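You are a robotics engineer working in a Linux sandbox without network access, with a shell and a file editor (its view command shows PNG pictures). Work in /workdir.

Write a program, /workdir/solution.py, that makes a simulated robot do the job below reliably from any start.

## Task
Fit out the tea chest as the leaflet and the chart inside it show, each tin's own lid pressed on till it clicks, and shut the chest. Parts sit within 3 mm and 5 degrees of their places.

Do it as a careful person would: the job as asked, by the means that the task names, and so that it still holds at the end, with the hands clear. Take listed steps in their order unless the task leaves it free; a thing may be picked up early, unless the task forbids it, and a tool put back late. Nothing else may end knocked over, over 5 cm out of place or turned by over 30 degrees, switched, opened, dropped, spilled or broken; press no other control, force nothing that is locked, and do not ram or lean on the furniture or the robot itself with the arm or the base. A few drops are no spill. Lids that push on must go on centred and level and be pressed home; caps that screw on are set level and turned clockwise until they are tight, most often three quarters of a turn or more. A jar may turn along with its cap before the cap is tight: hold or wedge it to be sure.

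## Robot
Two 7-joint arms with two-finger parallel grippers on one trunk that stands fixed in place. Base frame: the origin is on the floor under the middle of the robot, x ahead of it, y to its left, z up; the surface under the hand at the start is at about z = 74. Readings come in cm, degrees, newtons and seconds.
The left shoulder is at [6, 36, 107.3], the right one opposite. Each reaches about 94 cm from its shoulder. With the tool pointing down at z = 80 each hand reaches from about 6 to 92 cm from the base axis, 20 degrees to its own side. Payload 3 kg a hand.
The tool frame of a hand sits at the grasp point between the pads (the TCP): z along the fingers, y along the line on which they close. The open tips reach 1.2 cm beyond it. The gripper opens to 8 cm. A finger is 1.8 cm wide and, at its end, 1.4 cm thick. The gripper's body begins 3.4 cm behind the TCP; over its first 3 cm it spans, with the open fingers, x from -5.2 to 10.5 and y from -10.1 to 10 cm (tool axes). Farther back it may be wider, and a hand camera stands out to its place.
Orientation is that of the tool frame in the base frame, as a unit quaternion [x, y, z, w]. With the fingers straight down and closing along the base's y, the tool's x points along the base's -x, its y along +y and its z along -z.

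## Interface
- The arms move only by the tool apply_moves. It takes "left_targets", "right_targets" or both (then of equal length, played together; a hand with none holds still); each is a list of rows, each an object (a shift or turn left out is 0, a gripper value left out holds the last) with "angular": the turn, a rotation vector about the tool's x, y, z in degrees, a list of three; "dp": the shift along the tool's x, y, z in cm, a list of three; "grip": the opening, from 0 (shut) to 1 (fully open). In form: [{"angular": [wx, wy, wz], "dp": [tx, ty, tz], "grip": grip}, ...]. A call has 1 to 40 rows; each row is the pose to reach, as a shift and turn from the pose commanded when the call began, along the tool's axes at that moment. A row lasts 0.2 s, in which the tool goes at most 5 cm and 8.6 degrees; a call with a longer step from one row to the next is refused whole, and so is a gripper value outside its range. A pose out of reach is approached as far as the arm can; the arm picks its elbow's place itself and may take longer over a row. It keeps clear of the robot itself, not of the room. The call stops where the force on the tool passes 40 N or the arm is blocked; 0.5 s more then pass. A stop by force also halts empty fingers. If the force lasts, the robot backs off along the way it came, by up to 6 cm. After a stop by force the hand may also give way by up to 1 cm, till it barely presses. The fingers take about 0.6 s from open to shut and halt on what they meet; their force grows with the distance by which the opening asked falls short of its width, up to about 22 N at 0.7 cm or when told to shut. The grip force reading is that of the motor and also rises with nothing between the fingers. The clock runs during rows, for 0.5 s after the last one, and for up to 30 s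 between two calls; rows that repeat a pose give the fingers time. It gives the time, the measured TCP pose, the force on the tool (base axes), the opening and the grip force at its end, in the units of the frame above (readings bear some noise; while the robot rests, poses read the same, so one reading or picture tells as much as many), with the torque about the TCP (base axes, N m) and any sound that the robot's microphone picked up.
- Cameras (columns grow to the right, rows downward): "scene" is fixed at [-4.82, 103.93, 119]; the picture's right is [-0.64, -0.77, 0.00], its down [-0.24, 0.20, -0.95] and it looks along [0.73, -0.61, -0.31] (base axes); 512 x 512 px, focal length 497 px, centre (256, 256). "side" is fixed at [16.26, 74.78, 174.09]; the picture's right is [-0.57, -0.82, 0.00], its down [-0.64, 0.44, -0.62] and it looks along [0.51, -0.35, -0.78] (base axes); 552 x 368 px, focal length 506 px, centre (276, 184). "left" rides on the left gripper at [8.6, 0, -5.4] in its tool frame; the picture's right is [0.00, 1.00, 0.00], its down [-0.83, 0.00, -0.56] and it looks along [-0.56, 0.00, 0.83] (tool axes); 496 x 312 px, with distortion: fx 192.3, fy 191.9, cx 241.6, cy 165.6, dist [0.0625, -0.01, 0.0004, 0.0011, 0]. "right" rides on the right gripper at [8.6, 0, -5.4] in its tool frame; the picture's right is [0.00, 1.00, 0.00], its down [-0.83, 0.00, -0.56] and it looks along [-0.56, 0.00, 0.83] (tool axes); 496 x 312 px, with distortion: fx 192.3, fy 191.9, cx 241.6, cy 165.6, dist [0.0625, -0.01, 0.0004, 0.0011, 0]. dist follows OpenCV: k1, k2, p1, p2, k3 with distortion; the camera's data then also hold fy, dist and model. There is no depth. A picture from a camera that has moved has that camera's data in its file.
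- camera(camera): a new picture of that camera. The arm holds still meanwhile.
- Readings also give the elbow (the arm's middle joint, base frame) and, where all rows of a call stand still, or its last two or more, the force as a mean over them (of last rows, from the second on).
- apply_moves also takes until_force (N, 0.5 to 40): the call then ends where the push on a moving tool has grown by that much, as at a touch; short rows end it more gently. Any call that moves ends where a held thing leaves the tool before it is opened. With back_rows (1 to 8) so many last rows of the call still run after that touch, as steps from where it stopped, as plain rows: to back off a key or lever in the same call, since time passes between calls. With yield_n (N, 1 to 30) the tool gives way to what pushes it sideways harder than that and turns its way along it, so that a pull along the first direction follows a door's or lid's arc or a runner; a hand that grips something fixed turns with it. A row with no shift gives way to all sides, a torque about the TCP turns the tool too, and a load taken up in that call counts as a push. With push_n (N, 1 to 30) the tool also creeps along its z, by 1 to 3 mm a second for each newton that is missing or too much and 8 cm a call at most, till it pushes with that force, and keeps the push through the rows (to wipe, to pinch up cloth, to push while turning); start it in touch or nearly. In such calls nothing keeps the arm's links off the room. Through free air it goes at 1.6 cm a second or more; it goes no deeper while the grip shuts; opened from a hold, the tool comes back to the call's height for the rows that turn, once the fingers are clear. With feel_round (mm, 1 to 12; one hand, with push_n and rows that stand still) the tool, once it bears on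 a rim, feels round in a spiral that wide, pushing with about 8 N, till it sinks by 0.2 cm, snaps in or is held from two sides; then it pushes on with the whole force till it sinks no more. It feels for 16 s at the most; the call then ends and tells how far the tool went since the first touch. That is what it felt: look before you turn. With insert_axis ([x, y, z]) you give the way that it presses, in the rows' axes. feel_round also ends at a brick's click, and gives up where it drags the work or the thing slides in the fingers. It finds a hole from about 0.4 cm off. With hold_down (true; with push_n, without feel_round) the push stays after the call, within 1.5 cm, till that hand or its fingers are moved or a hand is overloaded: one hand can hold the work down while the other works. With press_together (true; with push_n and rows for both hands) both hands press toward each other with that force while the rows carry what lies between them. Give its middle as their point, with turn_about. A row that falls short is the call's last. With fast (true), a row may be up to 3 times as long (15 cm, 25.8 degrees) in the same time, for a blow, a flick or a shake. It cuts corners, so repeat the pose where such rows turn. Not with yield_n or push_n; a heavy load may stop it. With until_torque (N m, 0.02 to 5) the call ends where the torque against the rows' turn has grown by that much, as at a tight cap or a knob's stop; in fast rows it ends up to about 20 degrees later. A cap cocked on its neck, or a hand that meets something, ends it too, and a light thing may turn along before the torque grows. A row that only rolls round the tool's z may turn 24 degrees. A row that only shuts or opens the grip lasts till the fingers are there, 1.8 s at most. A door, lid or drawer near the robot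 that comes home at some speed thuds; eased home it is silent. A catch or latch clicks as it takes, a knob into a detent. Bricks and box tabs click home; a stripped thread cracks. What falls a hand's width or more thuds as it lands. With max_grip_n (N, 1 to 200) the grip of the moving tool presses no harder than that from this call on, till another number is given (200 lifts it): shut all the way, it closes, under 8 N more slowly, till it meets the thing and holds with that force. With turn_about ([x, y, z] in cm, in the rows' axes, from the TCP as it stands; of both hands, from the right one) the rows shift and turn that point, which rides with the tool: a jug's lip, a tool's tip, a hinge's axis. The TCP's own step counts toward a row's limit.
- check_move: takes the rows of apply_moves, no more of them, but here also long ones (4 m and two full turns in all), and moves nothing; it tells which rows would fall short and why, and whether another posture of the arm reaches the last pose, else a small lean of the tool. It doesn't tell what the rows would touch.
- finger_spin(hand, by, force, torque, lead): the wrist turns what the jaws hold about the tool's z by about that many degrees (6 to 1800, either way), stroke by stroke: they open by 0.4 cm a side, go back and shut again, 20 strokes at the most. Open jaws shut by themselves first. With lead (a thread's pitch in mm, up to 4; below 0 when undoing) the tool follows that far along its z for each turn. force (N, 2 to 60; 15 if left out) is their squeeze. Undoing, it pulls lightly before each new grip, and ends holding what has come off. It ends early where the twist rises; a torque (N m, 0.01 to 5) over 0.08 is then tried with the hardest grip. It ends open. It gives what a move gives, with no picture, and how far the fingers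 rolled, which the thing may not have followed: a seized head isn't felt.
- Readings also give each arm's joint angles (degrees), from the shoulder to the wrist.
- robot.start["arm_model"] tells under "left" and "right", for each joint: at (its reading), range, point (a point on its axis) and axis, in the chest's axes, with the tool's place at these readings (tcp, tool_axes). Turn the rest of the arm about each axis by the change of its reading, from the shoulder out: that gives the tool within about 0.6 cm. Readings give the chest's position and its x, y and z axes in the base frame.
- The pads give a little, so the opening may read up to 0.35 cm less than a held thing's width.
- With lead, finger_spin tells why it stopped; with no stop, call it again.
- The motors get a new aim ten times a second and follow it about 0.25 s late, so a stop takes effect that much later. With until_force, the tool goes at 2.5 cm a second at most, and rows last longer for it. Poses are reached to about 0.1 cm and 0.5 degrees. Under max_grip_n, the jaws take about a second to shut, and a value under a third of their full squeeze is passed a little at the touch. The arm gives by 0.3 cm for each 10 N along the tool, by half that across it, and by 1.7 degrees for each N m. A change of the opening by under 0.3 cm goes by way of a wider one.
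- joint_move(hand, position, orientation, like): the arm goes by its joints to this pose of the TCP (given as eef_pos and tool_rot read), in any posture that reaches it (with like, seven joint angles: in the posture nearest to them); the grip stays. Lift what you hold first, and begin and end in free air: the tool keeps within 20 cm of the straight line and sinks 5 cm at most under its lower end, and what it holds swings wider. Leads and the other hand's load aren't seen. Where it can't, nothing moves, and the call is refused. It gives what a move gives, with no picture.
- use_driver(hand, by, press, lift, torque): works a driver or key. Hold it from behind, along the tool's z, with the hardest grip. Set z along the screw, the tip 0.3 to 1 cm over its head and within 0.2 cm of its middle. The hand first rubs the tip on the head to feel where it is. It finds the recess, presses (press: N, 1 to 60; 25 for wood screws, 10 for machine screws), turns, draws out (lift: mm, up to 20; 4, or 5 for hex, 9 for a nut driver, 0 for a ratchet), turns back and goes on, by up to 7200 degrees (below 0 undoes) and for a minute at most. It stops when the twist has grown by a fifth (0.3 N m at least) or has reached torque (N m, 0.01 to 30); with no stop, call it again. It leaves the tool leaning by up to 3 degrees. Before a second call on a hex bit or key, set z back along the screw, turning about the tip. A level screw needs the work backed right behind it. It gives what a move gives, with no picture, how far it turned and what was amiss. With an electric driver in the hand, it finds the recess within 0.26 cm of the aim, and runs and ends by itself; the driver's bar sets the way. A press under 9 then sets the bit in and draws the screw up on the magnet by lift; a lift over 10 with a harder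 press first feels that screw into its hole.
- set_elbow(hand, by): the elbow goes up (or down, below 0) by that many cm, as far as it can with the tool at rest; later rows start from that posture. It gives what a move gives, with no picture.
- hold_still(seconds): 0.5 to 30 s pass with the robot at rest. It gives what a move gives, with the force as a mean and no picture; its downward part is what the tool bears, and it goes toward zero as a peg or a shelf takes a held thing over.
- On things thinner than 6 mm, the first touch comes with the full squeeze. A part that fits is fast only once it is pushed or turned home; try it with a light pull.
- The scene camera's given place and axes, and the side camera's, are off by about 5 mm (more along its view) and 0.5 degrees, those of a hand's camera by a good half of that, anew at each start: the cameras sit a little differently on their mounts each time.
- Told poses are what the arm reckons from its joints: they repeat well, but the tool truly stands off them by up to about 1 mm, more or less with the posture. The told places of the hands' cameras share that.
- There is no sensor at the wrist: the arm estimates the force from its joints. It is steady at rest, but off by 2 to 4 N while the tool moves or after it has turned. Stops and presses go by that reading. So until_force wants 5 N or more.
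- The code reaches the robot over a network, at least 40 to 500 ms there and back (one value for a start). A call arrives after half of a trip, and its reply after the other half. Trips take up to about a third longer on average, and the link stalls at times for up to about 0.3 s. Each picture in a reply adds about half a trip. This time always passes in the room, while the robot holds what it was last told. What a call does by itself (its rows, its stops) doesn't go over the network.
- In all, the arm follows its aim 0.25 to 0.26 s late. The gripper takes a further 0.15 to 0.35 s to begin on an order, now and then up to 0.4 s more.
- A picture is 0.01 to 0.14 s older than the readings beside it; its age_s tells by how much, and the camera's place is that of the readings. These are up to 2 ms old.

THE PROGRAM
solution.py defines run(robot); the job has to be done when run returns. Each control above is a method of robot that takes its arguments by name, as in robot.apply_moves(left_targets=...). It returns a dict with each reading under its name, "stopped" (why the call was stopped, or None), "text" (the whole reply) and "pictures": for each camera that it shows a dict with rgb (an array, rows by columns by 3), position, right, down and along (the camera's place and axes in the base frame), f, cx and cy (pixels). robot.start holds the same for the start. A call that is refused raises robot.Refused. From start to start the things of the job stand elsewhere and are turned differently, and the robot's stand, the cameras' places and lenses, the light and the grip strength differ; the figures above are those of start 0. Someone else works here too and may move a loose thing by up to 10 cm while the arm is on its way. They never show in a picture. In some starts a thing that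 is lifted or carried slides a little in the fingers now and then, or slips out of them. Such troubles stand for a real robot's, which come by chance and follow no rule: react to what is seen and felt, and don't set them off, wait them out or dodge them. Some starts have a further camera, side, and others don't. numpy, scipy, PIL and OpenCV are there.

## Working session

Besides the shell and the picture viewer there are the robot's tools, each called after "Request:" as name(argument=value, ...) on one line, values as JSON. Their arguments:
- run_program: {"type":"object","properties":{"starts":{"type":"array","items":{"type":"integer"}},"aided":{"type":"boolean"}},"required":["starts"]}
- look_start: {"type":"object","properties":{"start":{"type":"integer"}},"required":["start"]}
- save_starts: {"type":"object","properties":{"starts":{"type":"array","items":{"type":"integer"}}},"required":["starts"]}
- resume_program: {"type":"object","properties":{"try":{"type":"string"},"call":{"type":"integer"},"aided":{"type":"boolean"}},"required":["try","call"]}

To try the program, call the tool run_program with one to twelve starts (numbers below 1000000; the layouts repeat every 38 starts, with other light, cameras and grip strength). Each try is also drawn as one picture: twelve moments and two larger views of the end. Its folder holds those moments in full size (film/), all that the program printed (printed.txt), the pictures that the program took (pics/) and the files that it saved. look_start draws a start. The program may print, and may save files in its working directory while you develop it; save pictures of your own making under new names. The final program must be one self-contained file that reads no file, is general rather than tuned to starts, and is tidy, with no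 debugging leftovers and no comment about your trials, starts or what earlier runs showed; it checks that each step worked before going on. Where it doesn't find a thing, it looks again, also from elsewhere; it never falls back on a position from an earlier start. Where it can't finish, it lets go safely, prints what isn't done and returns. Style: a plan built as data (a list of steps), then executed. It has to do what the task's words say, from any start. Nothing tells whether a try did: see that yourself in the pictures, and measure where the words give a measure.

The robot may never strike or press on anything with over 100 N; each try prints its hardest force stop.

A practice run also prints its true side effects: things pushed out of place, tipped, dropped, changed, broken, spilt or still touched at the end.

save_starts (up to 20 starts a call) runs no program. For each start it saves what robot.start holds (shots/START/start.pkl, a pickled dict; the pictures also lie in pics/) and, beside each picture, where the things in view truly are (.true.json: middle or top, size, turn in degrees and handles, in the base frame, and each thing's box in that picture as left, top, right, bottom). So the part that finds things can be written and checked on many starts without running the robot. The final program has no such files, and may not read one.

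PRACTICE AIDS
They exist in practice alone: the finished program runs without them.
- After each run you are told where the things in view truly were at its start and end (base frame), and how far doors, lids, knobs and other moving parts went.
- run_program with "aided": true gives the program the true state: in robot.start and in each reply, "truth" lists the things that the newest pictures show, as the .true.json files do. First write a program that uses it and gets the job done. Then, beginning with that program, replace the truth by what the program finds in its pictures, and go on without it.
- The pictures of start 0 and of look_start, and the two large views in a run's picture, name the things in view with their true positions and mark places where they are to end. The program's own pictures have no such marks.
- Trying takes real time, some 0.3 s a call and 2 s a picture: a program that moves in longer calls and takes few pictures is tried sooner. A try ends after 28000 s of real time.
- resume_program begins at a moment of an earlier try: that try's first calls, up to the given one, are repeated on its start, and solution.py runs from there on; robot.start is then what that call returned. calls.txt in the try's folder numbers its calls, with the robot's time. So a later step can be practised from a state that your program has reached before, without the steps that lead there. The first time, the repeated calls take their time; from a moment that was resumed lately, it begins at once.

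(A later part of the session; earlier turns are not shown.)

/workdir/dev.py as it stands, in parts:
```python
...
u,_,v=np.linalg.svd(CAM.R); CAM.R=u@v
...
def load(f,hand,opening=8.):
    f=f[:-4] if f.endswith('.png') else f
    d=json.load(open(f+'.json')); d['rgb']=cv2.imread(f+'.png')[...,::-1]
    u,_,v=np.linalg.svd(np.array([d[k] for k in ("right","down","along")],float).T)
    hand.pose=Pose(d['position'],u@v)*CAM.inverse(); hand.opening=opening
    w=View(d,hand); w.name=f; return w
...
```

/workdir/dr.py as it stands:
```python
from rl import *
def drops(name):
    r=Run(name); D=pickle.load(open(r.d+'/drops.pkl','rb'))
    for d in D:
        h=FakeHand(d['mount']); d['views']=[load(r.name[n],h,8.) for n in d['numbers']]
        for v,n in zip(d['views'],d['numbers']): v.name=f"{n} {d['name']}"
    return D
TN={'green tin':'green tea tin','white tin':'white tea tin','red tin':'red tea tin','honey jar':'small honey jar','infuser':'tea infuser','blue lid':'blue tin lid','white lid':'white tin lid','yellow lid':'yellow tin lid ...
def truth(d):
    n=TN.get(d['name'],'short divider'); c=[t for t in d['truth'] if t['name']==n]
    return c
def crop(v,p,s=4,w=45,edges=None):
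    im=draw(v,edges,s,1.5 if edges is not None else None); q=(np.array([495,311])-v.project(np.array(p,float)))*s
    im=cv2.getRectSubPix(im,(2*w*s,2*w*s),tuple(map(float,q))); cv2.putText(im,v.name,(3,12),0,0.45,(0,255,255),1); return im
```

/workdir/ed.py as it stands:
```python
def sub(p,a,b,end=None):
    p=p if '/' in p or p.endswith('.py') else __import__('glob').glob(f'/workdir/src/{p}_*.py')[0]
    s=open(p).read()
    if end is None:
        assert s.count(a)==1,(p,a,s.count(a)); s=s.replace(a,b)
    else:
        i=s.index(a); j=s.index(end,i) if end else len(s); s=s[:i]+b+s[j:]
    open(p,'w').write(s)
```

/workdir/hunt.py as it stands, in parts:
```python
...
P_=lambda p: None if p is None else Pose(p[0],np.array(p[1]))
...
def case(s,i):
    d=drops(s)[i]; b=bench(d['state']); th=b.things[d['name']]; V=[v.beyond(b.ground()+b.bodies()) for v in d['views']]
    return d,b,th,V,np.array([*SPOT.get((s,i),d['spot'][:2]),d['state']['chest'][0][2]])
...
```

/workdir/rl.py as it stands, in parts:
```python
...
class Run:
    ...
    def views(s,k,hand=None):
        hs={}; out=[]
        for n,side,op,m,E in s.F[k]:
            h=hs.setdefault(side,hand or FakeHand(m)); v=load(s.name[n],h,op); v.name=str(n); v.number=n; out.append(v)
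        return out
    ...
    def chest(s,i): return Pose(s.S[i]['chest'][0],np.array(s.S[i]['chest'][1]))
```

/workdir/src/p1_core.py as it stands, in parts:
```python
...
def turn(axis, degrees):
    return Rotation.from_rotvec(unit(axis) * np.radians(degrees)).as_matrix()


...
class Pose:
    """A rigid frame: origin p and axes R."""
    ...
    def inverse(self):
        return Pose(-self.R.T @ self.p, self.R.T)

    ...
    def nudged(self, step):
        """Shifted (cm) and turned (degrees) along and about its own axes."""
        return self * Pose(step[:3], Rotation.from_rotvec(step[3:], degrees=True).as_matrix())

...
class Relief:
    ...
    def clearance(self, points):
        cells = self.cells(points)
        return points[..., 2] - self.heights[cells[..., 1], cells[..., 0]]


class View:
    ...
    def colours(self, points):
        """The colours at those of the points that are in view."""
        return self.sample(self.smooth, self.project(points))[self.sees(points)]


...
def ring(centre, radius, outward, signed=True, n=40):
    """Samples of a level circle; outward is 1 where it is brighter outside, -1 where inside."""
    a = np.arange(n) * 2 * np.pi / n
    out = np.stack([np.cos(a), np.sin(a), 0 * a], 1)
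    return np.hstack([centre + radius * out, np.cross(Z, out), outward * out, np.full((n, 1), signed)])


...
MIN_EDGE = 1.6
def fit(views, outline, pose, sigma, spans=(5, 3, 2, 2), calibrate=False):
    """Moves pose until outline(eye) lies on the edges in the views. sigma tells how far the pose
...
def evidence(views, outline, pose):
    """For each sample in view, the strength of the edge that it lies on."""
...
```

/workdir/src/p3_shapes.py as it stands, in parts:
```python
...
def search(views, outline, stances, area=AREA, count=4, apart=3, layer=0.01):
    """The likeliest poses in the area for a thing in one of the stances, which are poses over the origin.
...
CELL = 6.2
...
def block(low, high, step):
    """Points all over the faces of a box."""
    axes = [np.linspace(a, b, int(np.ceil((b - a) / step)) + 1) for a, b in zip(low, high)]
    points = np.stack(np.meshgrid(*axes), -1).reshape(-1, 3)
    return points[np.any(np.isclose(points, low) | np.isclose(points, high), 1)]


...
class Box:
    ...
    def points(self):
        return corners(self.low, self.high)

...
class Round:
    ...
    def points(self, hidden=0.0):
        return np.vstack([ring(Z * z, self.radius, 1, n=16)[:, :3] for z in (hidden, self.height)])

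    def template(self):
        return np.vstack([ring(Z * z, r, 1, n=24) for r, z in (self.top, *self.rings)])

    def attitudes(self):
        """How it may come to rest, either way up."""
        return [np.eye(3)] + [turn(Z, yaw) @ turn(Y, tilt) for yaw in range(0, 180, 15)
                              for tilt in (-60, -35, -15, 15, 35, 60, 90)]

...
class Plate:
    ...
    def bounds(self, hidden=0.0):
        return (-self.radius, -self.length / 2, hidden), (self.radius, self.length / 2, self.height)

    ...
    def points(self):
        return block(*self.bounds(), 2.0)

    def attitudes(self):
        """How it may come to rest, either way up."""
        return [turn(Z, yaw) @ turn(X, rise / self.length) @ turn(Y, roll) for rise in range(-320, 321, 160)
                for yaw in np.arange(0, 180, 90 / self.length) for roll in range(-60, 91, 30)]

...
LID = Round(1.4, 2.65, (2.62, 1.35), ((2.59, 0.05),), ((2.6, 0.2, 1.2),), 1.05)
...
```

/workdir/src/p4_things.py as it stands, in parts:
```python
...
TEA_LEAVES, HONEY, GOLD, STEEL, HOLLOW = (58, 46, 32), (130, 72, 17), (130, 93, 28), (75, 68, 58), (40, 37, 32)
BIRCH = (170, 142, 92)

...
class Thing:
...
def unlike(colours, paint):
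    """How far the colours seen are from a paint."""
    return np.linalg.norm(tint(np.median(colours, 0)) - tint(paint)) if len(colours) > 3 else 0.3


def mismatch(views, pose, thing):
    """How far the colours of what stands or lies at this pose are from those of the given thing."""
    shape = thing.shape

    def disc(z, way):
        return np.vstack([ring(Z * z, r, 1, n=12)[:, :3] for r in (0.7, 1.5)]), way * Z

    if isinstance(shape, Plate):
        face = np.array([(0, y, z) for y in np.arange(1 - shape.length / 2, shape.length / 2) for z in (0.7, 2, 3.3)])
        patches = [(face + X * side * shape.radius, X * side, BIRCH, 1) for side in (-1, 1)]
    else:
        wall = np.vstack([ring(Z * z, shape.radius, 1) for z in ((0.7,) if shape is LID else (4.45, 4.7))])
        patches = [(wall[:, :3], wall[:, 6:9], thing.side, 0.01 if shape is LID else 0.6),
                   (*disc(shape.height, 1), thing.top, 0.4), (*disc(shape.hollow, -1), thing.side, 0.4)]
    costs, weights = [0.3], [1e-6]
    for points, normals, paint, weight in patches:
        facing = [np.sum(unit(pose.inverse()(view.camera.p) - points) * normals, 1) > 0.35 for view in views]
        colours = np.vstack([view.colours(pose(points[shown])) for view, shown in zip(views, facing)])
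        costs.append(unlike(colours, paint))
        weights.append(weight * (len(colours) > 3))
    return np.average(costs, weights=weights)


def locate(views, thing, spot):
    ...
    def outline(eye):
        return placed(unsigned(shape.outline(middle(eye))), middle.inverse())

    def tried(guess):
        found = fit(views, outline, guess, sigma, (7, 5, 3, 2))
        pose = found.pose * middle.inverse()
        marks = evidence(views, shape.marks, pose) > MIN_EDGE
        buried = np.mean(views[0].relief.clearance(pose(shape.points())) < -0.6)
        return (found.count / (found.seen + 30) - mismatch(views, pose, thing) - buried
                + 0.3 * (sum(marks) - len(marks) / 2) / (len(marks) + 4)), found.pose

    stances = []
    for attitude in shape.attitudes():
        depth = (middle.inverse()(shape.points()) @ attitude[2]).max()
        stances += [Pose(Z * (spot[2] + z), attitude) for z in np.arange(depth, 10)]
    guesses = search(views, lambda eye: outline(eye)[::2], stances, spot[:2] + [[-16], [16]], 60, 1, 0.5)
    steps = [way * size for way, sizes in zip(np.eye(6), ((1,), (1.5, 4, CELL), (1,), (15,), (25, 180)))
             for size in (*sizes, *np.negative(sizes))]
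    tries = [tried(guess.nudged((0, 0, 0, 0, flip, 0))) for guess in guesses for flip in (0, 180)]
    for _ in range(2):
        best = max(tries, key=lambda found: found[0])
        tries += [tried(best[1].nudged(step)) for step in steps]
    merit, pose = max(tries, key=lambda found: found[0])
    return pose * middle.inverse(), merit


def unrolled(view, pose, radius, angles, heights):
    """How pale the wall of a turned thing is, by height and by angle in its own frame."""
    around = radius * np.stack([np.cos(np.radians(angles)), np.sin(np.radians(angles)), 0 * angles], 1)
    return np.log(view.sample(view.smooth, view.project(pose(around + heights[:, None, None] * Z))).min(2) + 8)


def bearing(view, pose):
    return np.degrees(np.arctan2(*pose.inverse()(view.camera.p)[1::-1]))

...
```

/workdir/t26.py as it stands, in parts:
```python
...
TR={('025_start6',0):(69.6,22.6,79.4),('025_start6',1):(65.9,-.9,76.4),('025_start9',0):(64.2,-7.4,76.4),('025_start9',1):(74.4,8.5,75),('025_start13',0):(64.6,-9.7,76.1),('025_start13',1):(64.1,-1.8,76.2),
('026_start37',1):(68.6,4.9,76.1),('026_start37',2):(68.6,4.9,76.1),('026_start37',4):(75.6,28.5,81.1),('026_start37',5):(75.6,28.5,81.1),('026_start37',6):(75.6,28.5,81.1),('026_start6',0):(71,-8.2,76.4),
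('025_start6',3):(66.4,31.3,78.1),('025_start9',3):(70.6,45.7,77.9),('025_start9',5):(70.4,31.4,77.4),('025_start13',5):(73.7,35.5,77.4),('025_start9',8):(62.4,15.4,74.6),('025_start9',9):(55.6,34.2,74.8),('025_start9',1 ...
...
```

View /workdir/tmp/a.png

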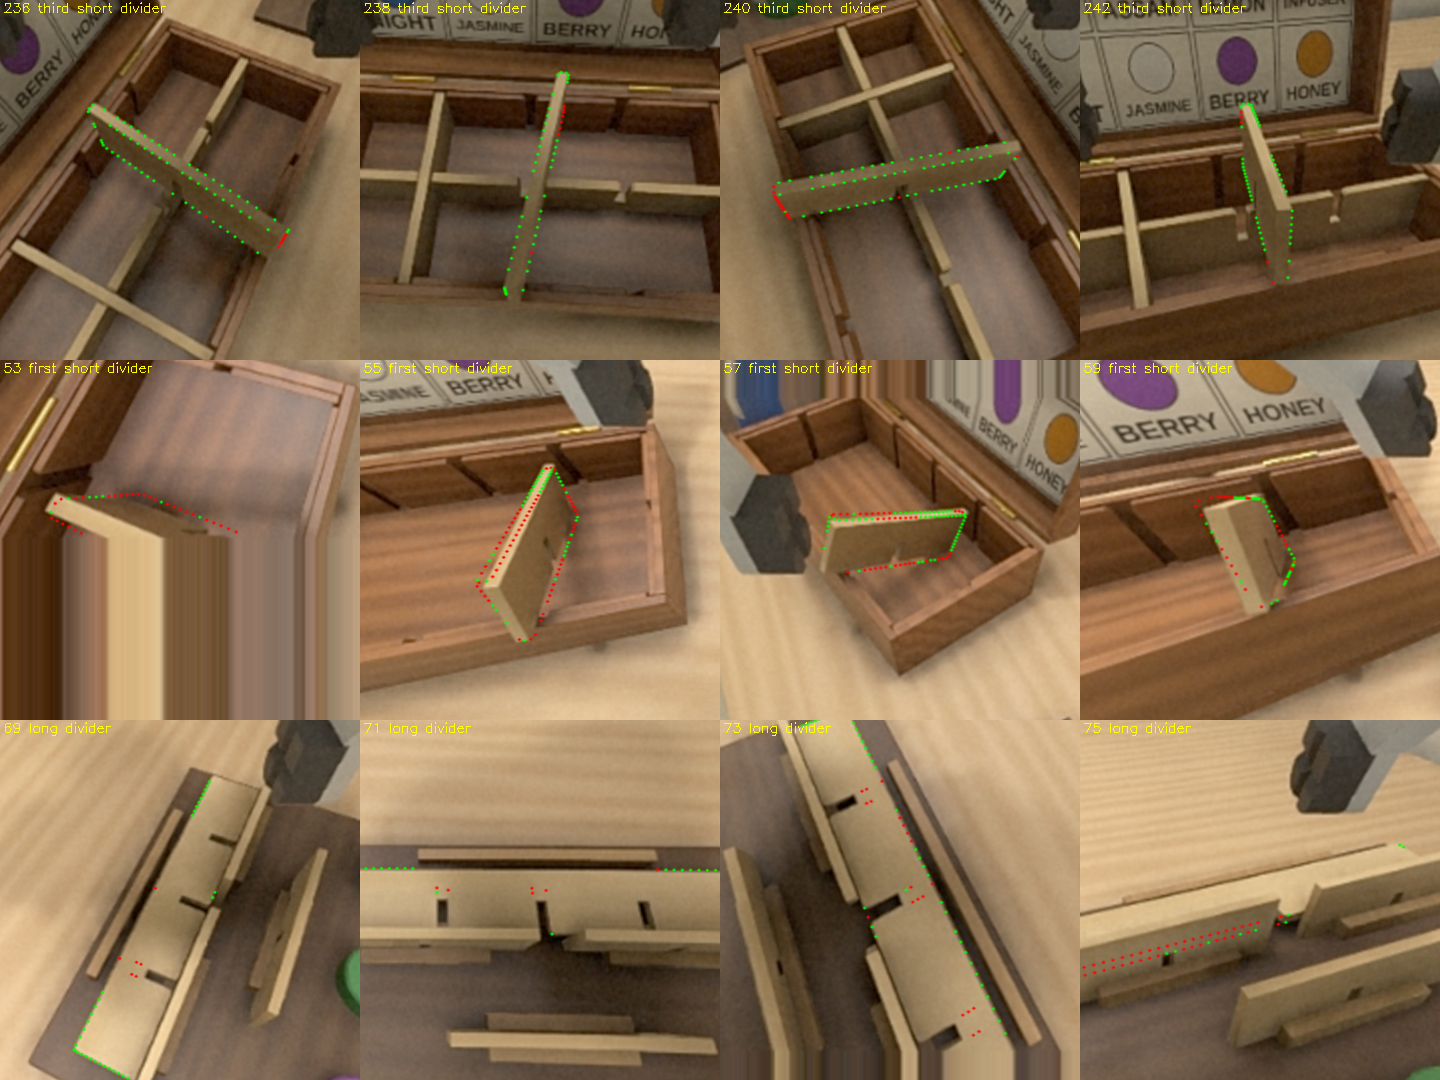

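```bash
cd /workdir && cat > t30.py <<'E'
from t26 import *
for c,att in ((('026_start37',4),turn(Z,77)),(('025_start6',0),turn(Z,107)@turn(X,26)),(('026_start6',0),turn(Y,90)),(('025_start13',2),np.eye(3)),(('025_start13',0),None),(('025_start9',1),None),(('026_start37',2),None)):
    d,b,th,V,spot=case(*c)
    P=Pose({**TR,('025_start13',2):(70.2,-7.9,76.9)}[c],att)*Pose(-Z*2) if att is not None else P_(pickle.load(open(f'tmp/loc_{c[0]}_{c[1]}.pkl','rb')))
    face = np.array([(0, y, z) for y in np.arange(1 - th.shape.length / 2, th.shape.length / 2) for z in (0.7, 2, 3.3)])
    C=np.median(np.vstack([v.colours(P(face)) for v in V]),0); tb=np.median(np.vstack([v.colours(np.array([[x,y,74] for x in range(55,60) for y in range(10,20)])) for v in V]),0)
    print(c,C.round(),np.round(colorsys.rgb_to_hsv(*C),3),'table',np.round(colorsys.rgb_to_hsv(*tb),3),'chest',np.round(colorsys.rgb_to_hsv(*np.median(np.vstack([v.colours(b.chest(np.array([[x,y,1] for x in (-3,3) for y in (-10,-8,-3,3,8,10)]))) for v in V]),0)),3))
E
python t30.py 2>&1 | grep -v Warn
```

```text
('026_start37', 4) [63. 44. 21.] [ 0.092  0.668 62.876] table [9.50000e-02 4.95000e-01 1.49938e+02] chest [7.0000e-02 4.5700e-01 7.3295e+01]
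('025_start6', 0) [88. 59. 29.] [8.4000e-02 6.6900e-01 8.7671e+01] table [9.20000e-02 4.58000e-01 2.00618e+02] chest [6.70000e-02 5.96000e-01 1.19648e+02]
('026_start6', 0) [141. 112.  74.] [9.50000e-02 4.77000e-01 1.41273e+02] table [9.30000e-02 4.65000e-01 1.99818e+02] chest [6.50000e-02 6.35000e-01 1.26957e+02]
('025_start13', 2) [62. 48. 25.] [ 0.102  0.596 61.808] table [1.01000e-01 4.83000e-01 1.44326e+02] chest [7.2000e-02 6.7400e-01 9.1957e+01]
('025_start13', 0) [109.  84.  46.] [1.01000e-01 5.74000e-01 1.08975e+02] table [1.00000e-01 4.77000e-01 1.58801e+02] chest [7.30000e-02 6.61000e-01 1.02929e+02]
('025_start9', 1) [203. 168. 106.] [1.07000e-01 4.77000e-01 2.02849e+02] table [9.9000e-02 5.0300e-01 1.8294e+02] chest [7.40000e-02 6.51000e-01 1.17282e+02]
('026_start37', 2) [151. 122.  74.] [1.04000e-01 5.10000e-01 1.50511e+02] table [9.60000e-02 5.06000e-01 1.52857e+02] chest [7.0000e-02 6.7700e-01 8.8627e+01]
```

```bash
cd /workdir && python - <<'E'
from ed import sub
sub('p4','BIRCH = (170, 142, 92)','BIRCH, SHADED_BIRCH = (170, 142, 92), (72, 54, 27)')
sub('p4','''    shape = thing.shape

    def disc''','''    shape = thing.shape
    if isinstance(shape, Plate):
        colours = np.vstack([view.colours(pose(shape.core())) for view in views])
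        return min(unlike(colours, BIRCH), unlike(colours, SHADED_BIRCH))

    def disc(z, way):
        return np.vstack([ring(Z * z, r, 1, n=12)[:, :3] for r in (0.7, 1.5)]), way * Z

    wall = np.vstack([ring(Z * z, shape.radius, 1) for z in ((0.7,) if shape is LID else (4.45, 4.7))])
    patches = [(wall[:, :3], wall[:, 6:9], thing.side, 0.01 if shape is LID else 0.6),
               (*disc(shape.height, 1), thing.top, 0.4), (*disc(shape.hollow, -1), thing.side, 0.4)]
''','    costs, weights = [0.3]')
sub('p3','''    def template(self):''','''    def core(self):
        return np.vstack([ring(Z * z, self.radius - 0.7, 1, n=8)[:, :3] for z in (0.7, self.height - 0.7)])

    def template(self):''')
sub('p3','''        return block(*self.bounds(), 2.0)
''','''        return block(*self.bounds(), 2.0)

    def core(self):
        return np.array([(0, y, z) for y in np.arange(1 - self.length / 2, self.length / 2) for z in (0.7, 2, 3.3)])
''')
sub('p4','''    def tried(guess):''','''    def tried(guess):
        found = fit(views, outline, guess, sigma, (7, 5, 3, 2)).pose
        pose = found * middle.inverse()
        edges, marks = np.tanh(evidence(views, outline, found) / 5), evidence(views, shape.marks, pose) > MIN_EDGE
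        buried = np.mean(views[0].relief.clearance(pose(shape.core())) < -0.3)
        return (edges.sum() / (len(edges) + 30) - mismatch(views, pose, thing) - buried
                + 0.3 * (marks.sum() - len(marks) / 2) / (len(marks) + 4)), found

    def leading(tries, count):
        tries = sorted(tries, key=lambda found: -found[0])
        return [found for i, found in enumerate(tries)
                if all(np.linalg.norm(found[1].p - other[1].p) > 2 for other in tries[:i])][:count]

    stances = []
    for attitude in shape.attitudes():
        depth = (middle.inverse()(shape.points()) @ attitude[2]).max()
        stances += [Pose(Z * (spot[2] + z), attitude) for z in np.arange(depth, 10)]
    guesses = search(views, lambda eye: outline(eye)[::2], stances, spot[:2] + [[-14], [14]], 50, 2, 0.5)
    steps = [Pose().nudged(way * size) for way, sizes in zip(np.eye(6), ((1,), (1.5, 4, CELL), (1,), (15,), (25, 180)))
             for size in (*sizes, *np.negative(sizes))]
    steps += [Pose(Z * z) * Pose(R=turn(axis, angle)) * Pose(-Z * z) for z in (-middle.p[2], middle.p[2])
              for axis, angle in ((X, -12), (X, 12), (Y, -12), (Y, 12), (Y, -45), (Y, 45))]
    tries = [tried(guess.nudged((0, 0, 0, 0, flip, 0))) for guess in guesses for flip in (0, 180)]
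    for count in (6, 2, 1):
        tries = leading(tries, count)
        tries += [tried(pose * step) for _, pose in tries for step in steps]
    merit, pose = leading(tries, 1)[0]
    return pose * middle.inverse(), merit


''','def unrolled')
E
time OMP_NUM_THREADS=1 python hunt.py "[('026_start37',i) for i in range(7)]+[('026_start6',0)]+OLD" | cut -c1-150
```

```text
026_start37 0 long divider t38 m0.85 c0.06 [75.3 30.6 77.6] tilt 90
026_start37 1 second short divider t24 m0.70 c0.09 [68.6  4.9 76.2] tilt 113
026_start37 2 second short divider t24 m0.69 c0.05 [68.6  4.9 76. ] tilt 116
026_start37 3 second short divider t24 m0.74 c0.07 [68.6  4.9 76.1] tilt 115
026_start37 4 third short divider t24 m0.61 c0.05 [75.5 28.5 81.2] tilt 4
026_start37 5 third short divider t23 m0.49 c0.04 [76.3 28.4 81.2] tilt 3
026_start37 6 third short divider t22 m0.70 c0.03 [75.6 28.5 81.1] tilt 3
026_start6 0 long divider t31 m0.66 c0.05 [70.9 -8.2 76.4] tilt 87
025_start6 0 first short divider t21 m0.68 c0.09 [69.6 22.7 79.4] tilt 27 true [([69.6, 22.6, 79.4], 26)]
025_start6 1 second short divider t22 m0.85 c0.04 [65.9 -0.9 76.4] tilt 91 true [([65.9, -0.9, 76.4], 90), ([69.6, 22.6, 79.4], 26)]
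025_start6 2 long divider t34 m0.74 c0.05 [69.9  0.7 76.3] tilt 53 true [([70.0, 0.7, 76.3], 54)]
025_start6 3 green tin t16 m0.56 c0.18 [66.4 31.3 78. ] tilt 1 true [([66.4, 31.3, 78.1], 0)]
025_start6 5 honey jar t15 m0.63 c0.08 [71.1 47.7 78. ] tilt 0 true [([71.1, 47.7, 78.1], 0)]
025_start6 8 blue lid t14 m0.67 c0.10 [ 56.8 -17.5  75.5] tilt 1 true []
025_start6 9 white lid t14 m0.73 c0.04 [56.8 13.9 74.4] tilt 176 true []
025_start6 10 yellow lid t13 m0.77 c0.04 [48.2  1.  75.5] tilt 1 true [([48.2, 0.9, 75.6], 0)]
025_start9 0 first short divider t23 m0.89 c0.07 [64.3 -7.4 76.4] tilt 90 true [([64.2, -7.4, 76.4], 90)]
025_start9 1 second short divider t25 m0.76 c0.03 [74.6  8.5 74.9] tilt 98 true [([74.4, 8.5, 75.0], 96), ([64.2, -7.4, 76.4], 90)]
025_start9 2 long divider t44 m0.59 c0.07 [76.4 -4.  76. ] tilt 113 true [([76.3, -4.0, 76.1], 112)]
025_start9 3 green tin t20 m0.55 c0.10 [70.9 45.5 77.9] tilt 11 true [([70.6, 45.7, 77.9], 14)]
025_start9 5 honey jar t21 m0.60 c0.11 [70.4 31.6 77.4] tilt 88 true [([70.4, 31.4, 77.4], 90)]
025_start9 8 blue lid t22 m0.85 c0.11 [62.4 15.4 74.6] tilt 180 true []
025_start9 9 white lid t19 m0.68 c0.06 [55.6 34.2 74.7] tilt 3 true []
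025_start9 10 yellow lid t19 m0.69 c0.14 [65.4 16.8 75.5] tilt 19 true [([65.3, 16.8, 75.5], 20)]
025_start13 0 first short divider t29 m0.70 c0.08 [64.7 -9.8 76.2] tilt 116 true [([64.6, -9.7, 76.1], 119)]
025_start13 1 second short divider t31 m0.73 c0.04 [64.3 -1.9 76.3] tilt 74 true [([64.1, -1.8, 76.2], 74), ([64.8, -9.7, 76.5], 106)]
025_start13 2 long divider t45 m0.70 c0.03 [70.4 -7.9 76.8] tilt 0 true [([70.2, -7.9, 76.9], 0)]
025_start13 3 green tin t22 m0.39 c0.22 [72.2 48.1 78.1] tilt 179 true [([72.1, 48.2, 78.0], 180)]
025_start13 5 honey jar t21 m0.63 c0.11 [73.7 35.6 77.4] tilt 88 true [([73.7, 35.5, 77.4], 90)]
real	6m24.088s
user	11m52.519s
sys	0m1.431s
```

```bash
cd /workdir; wc -l src/*.py; cat src/p1_core.py
```

```text
  309 src/p1_core.py
   70 src/p2_hand.py
  342 src/p3_shapes.py
  149 src/p4_things.py
  290 src/p5_cell.py
  612 src/p6_job.py
   35 src/p9_plan.py
 1807 total
import colorsys
import copy
import functools
import itertools
from dataclasses import dataclass

import cv2
import numpy as np
from scipy.ndimage import uniform_filter
from scipy.optimize import linear_sum_assignment
from scipy.spatial.transform import Rotation

X, Y, Z = np.eye(3)


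# ------------------------------------------------------------------ geometry

def unit(v):
    v = np.asarray(v, float)
    return v / np.linalg.norm(v, axis=-1, keepdims=True)


def turn(axis, degrees):
    return Rotation.from_rotvec(unit(axis) * np.radians(degrees)).as_matrix()


def wrap(degrees, period=360.0):
    return (degrees + period / 2) % period - period / 2


class Pose:
    """A rigid frame: origin p and axes R."""

    def __init__(self, p=(0, 0, 0), R=np.eye(3)):
        self.p, self.R = np.array(p, float), R

    @staticmethod
    def flat(x, y, z, yaw=0.0):
        return Pose((x, y, z), turn(Z, yaw))

    def __call__(self, points):
        return np.asarray(points, float) @ self.R.T + self.p

    def __mul__(self, other):
        return Pose(self(other.p), self.R @ other.R)

    def inverse(self):
        return Pose(-self.R.T @ self.p, self.R.T)

    def moved(self, shift):
        return Pose(self.p + shift, self.R)

    def nudged(self, step):
        """Shifted (cm) and turned (degrees) along and about its own axes."""
        return self * Pose(step[:3], Rotation.from_rotvec(step[3:], degrees=True).as_matrix())

    def spin(self):
        return Rotation.from_matrix(self.R).as_rotvec(degrees=True)

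    @property
    def yaw(self):
        return np.degrees(np.arctan2(self.R[1, 0], self.R[0, 0]))

    @property
    def heading(self):
        """The yaw of a tool pose, as tool() takes it."""
        return np.degrees(np.arctan2(-self.R[0, 1] - self.R[1, 0], self.R[1, 1] - self.R[0, 0]))

    @property
    def tilt(self):
        return np.degrees(np.arccos(np.clip(self.R[2, 2], -1, 1)))


def tool(point, yaw=0.0, pitch=0.0):
    """Fingers down and camera towards the robot, then turned by yaw.
    A positive pitch points the fingers away from the camera's side."""
    return Pose(point, turn(Z, yaw) @ np.diag([-1.0, 1.0, -1.0]) @ turn(Y, -pitch))


def between(start, end, step):
    """Poses along the straight way, at most step cm and twice as many degrees apart."""
    way = start.inverse() * end
    n = int(max(np.linalg.norm(way.p) / step, np.linalg.norm(way.spin()) / (2 * step))) + 1
    return [start.nudged(np.r_[way.p, way.spin()] * (i + 1) / n) for i in range(n)]


def corners(low, high):
    return np.array([[x, y, z] for x in (low[0], high[0]) for y in (low[1], high[1])
                     for z in (low[2], high[2])], float)


# ------------------------------------------------------------------- pictures

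class Relief:
    """The heights of some solids, each a frame and a shape, as a map of the table."""

    def __init__(self, solids):
        self.heights = np.zeros((600, 600), np.float32)
        for points in sorted((frame(shape.points()) for frame, shape in solids), key=lambda points: points[:, 2].max()):
            cv2.fillConvexPoly(self.heights, cv2.convexHull(self.cells(points)), points[:, 2].max())

    def cells(self, points):
        return np.clip(np.round((points[..., :2] + (0, 50)) * 4), 0, 599).astype(np.int32)

    def clearance(self, points):
        cells = self.cells(points)
        return points[..., 2] - self.heights[cells[..., 1], cells[..., 0]]


class View:
    """A hand camera's picture with its lens and the state of the hand."""

    def __init__(self, picture, hand):
        self.hand, self.tool, self.opening = hand, hand.pose, hand.opening
        self.rgb = np.asarray(picture["rgb"], np.float32)
        self.smooth = cv2.GaussianBlur(self.rgb, (0, 0), 0.7)
        u, _, v = np.linalg.svd(np.array([picture[k] for k in ("right", "down", "along")], float).T)
        self.told = Pose(picture["position"], u @ v)
        self.focal = np.array([picture["f"], picture.get("fy", picture["f"])])
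        self.centre = np.array([picture["cx"], picture["cy"]]) - 0.5
        self.dist = np.array(picture.get("dist", np.zeros(5)), float)
        self.free, self.relief = self.without_fingers(), None

    @property
    def camera(self):
        return self.told * self.hand.mount

    def project(self, points):
        q = self.camera.inverse()(points)
        depth = np.maximum(q[..., 2], 0.05)
        x, y = np.clip(q[..., 0] / depth, -1.8, 1.8), np.clip(q[..., 1] / depth, -1.8, 1.8)
        k1, k2, p1, p2, k3 = self.dist
        r2 = x * x + y * y
        gain = 1 + r2 * (k1 + r2 * (k2 + r2 * k3))
        bent = np.stack([x * gain + 2 * p1 * x * y + p2 * (r2 + 2 * x * x),
                         y * gain + p1 * (r2 + 2 * y * y) + 2 * p2 * x * y], -1)
        return bent * self.focal + self.centre

    def blot(self, mask, points):
        cv2.fillConvexPoly(mask, cv2.convexHull(np.round(self.project(points)).astype(np.int32)), 0)

    def without(self, points):
        """The same view with the body round these points left out."""
        view = copy.copy(self)
        view.free = np.ones_like(self.free)
        self.blot(view.free, points)
        view.free = cv2.erode(view.free, np.ones((7, 7), np.uint8)) * self.free
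        return view

    def beyond(self, solids):
        """The same view without the edges of these solids, each a frame and a shape, and what they hide."""
        view = copy.copy(self)
        view.relief, view.free = Relief(solids), self.free.copy()
        edges = np.vstack([placed(shape.outline(frame.inverse()(self.camera.p)), frame) for frame, shape in solids])
        edges = edges[view.sees(edges[:, :3])]
        for ends in np.round(view.project(edges[:, None, :3] + edges[:, None, 3:6] * [[-0.25], [0.25]])).astype(int):
            cv2.line(view.free, *ends.tolist(), 0, 3)
        return view

    def without_fingers(self):
        mask = np.ones(self.rgb.shape[:2], np.uint8)
        for side in (-1, 1):
            for low, high in (((-1, -0.1, -0.8), (1, 1.5, 1.3)), ((-1.1, 0.6, -1.7), (1.1, 2.2, -0.5)),
                              ((-1.2, 1.0, -3.4), (1.2, 2.8, -1.5))):
                self.blot(mask, self.tool((corners(low, high) + Y * self.opening / 2) * (1, side, 1)))
        mask[[0, -1]], mask[:, [0, -1]] = 0, 0
        return cv2.erode(mask, np.ones((5, 5), np.uint8))

    def sample(self, image, pixels):
        """Values of an image of this view at an array of pixels; zero outside."""
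        flat = pixels.reshape(-1, 2).astype(np.float32)
        padded = np.concatenate([flat, np.zeros((1024 - len(flat) % 1024, 2), np.float32)])
        values = cv2.remap(image, padded.reshape(-1, 1024, 2), None, cv2.INTER_LINEAR)
        return values.reshape(len(padded), -1)[:len(flat)].reshape(pixels.shape[:-1] + image.shape[2:])

    def sees(self, points):
        seen = self.sample(self.free, self.project(points)) > 0
        if self.relief:
            sight = unit(self.camera.p - points)[..., None, :] * np.arange(1, 9, 0.5)[:, None]
            seen &= self.relief.clearance(points[..., None, :] + sight).min(-1) > 0
        return seen

    def colours(self, points):
        """The colours at those of the points that are in view."""
        return self.sample(self.smooth, self.project(points))[self.sees(points)]


# ------------------------------------------------ fitting outlines to pictures

def line(start, end, bright, signed=True, step=0.4):
    """Edge samples, one a row: place, tangent, way to the brighter side, whether that is known."""
    start, end = np.asarray(start, float), np.asarray(end, float)
    n = max(2, int(np.linalg.norm(end - start) / step))
    places = start + np.outer((np.arange(n) + 0.5) / n, end - start)
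    return np.hstack([places, np.tile([*unit(end - start), *bright, signed], (n, 1))])


def ring(centre, radius, outward, signed=True, n=40):
    """Samples of a level circle; outward is 1 where it is brighter outside, -1 where inside."""
    a = np.arange(n) * 2 * np.pi / n
    out = np.stack([np.cos(a), np.sin(a), 0 * a], 1)
    return np.hstack([centre + radius * out, np.cross(Z, out), outward * out, np.full((n, 1), signed)])


def placed(edges, pose):
    return np.hstack([pose(edges[:, :3]), edges[:, 3:6] @ pose.R.T, edges[:, 6:9] @ pose.R.T, edges[:, 9:]])


def unsigned(edges):
    return np.hstack([edges[:, :9], 0 * edges[:, 9:]])


def box_edges(low, high, eye):
    """Yields start, end and the two faces' normals, each with whether it faces the eye."""
    bounds = np.array([low, high], float)
    for along in range(3):
        i, j = (k for k in range(3) if k != along)
        for a in (0, 1):
            for b in (0, 1):
                ends = bounds.copy()
                ends[:, i], ends[:, j] = bounds[a, i], bounds[b, j]
                normals = np.eye(3)[i] * (2 * a - 1), np.eye(3)[j] * (2 * b - 1)
                yield ends[0], ends[1], [(n, n @ unit(eye - ends.mean(0))) for n in normals]


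@dataclass
class Fit:
    pose: Pose
    seen: int       # number of the samples in view
    count: int      # number of those that lie on an edge

    @property
    def support(self):
        return self.count / max(self.seen, 1)


def match(view, edges, span):
    """Looks across each sample, up to span pixels, for the edge in the picture.
    Gives the samples in view, the pixels found, the way across, and how strong the edge is."""
    edges = edges[view.sees(edges[:, :3])]
    if not len(edges):
        return edges, np.zeros((0, 2)), np.zeros((0, 2)), np.zeros(0)
    at = view.project(edges[:, :3])
    along = unit(view.project(edges[:, :3] + 0.02 * edges[:, 3:6]) - at + 1e-9)
    across = along[:, ::-1] * (1, -1)
    brighter = view.project(edges[:, :3] + 0.02 * edges[:, 6:9]) - at
    across *= np.where(np.sum(across * brighter, 1) < 0, -1, 1)[:, None]
    steps = np.arange(-span - 1.5, span + 1.6, 0.5)
    grid = (at[:, None, None] + steps[:, None, None] * across[:, None, None]
            + np.array([-1.0, 0, 1])[:, None] * along[:, None, None])
    profile = view.sample(view.smooth, grid).mean(2).reshape(len(at), len(steps), -1)
    slope, steps = (profile[:, 4:] - profile[:, :-4]) / 2, steps[2:-2]
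    strength = np.where(edges[:, 9:] > 0, slope.mean(2), np.sqrt((slope ** 2).mean(2)))
    left, mid, right = strength[:, :-2], strength[:, 1:-1], strength[:, 2:]
    peaks = np.where((mid >= left) & (mid > right), mid, 0)
    best = np.argmax(peaks / (1 + (steps[1:-1] / span) ** 2), 1)
    row = np.arange(len(at)), best
    shift = 0.25 * (right[row] - left[row]) / np.maximum(2 * mid[row] - left[row] - right[row], 1e-6)
    found = at + (steps[1:-1][best] + np.clip(shift, -0.5, 0.5))[:, None] * across
    return edges, found, across, peaks[row] * view.sample(view.free, found)


MIN_EDGE = 1.6


def fit(views, outline, pose, sigma, spans=(5, 3, 2, 2), calibrate=False):
    """Moves pose until outline(eye) lies on the edges in the views. sigma tells how far the pose
    may be off along and about its axes. With calibrate, the camera's mount is fitted along."""
    hand, sigma = views[0].hand, np.array([*sigma, *(MOUNT_SIGMA if calibrate else [0] * 6)], float)
    free, first, mount = sigma > 0, pose, hand.mount
    x = np.zeros(np.count_nonzero(sigma))

    def apply(x):
        step = np.zeros(12)
        step[free] = x * sigma[free]
        hand.mount = mount.nudged(step[6:])
        return first.nudged(step[:6])

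    def misses(x):
        now = apply(x)
        return np.concatenate([np.sum((view.project(now(places)) - found) * across, 1)
                               for view, places, found, across in pairs])

    for span in spans:
        pairs, seen, back = [], 0, pose.inverse()
        for view in views:
            edges, found, across, strength = match(view, placed(outline(back(view.camera.p)), pose), span)
            ok = strength > MIN_EDGE
            pairs.append((view, back(edges[ok, :3]), found[ok], across[ok]))
            seen += len(edges)
        for _ in range(4):
            miss = misses(x)
            slopes = np.stack([misses(x + 1e-3 * e) - miss for e in np.eye(len(x))], 1) / 1e-3
            weighted = slopes.T / (1 + (miss / (0.22 * span)) ** 2) ** 2
            x = x - np.linalg.solve(weighted @ slopes + np.eye(len(x)), weighted @ miss + x)
        pose = apply(x)
    return Fit(pose, seen, np.count_nonzero(np.abs(misses(x)) < 1.0))


def evidence(views, outline, pose):
    """For each sample in view, the strength of the edge that it lies on."""
    hits = []
    for view in views:
        edges, found, _, strength = match(view, placed(outline(pose.inverse()(view.camera.p)), pose), 2)
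        hits += list(strength * (np.linalg.norm(found - view.project(edges[:, :3]), axis=1) < 1.2))
    return np.array(hits)


MOUNT_SIGMA = (0.5, 0.5, 0.7, 0.5, 0.5, 0.5)
```

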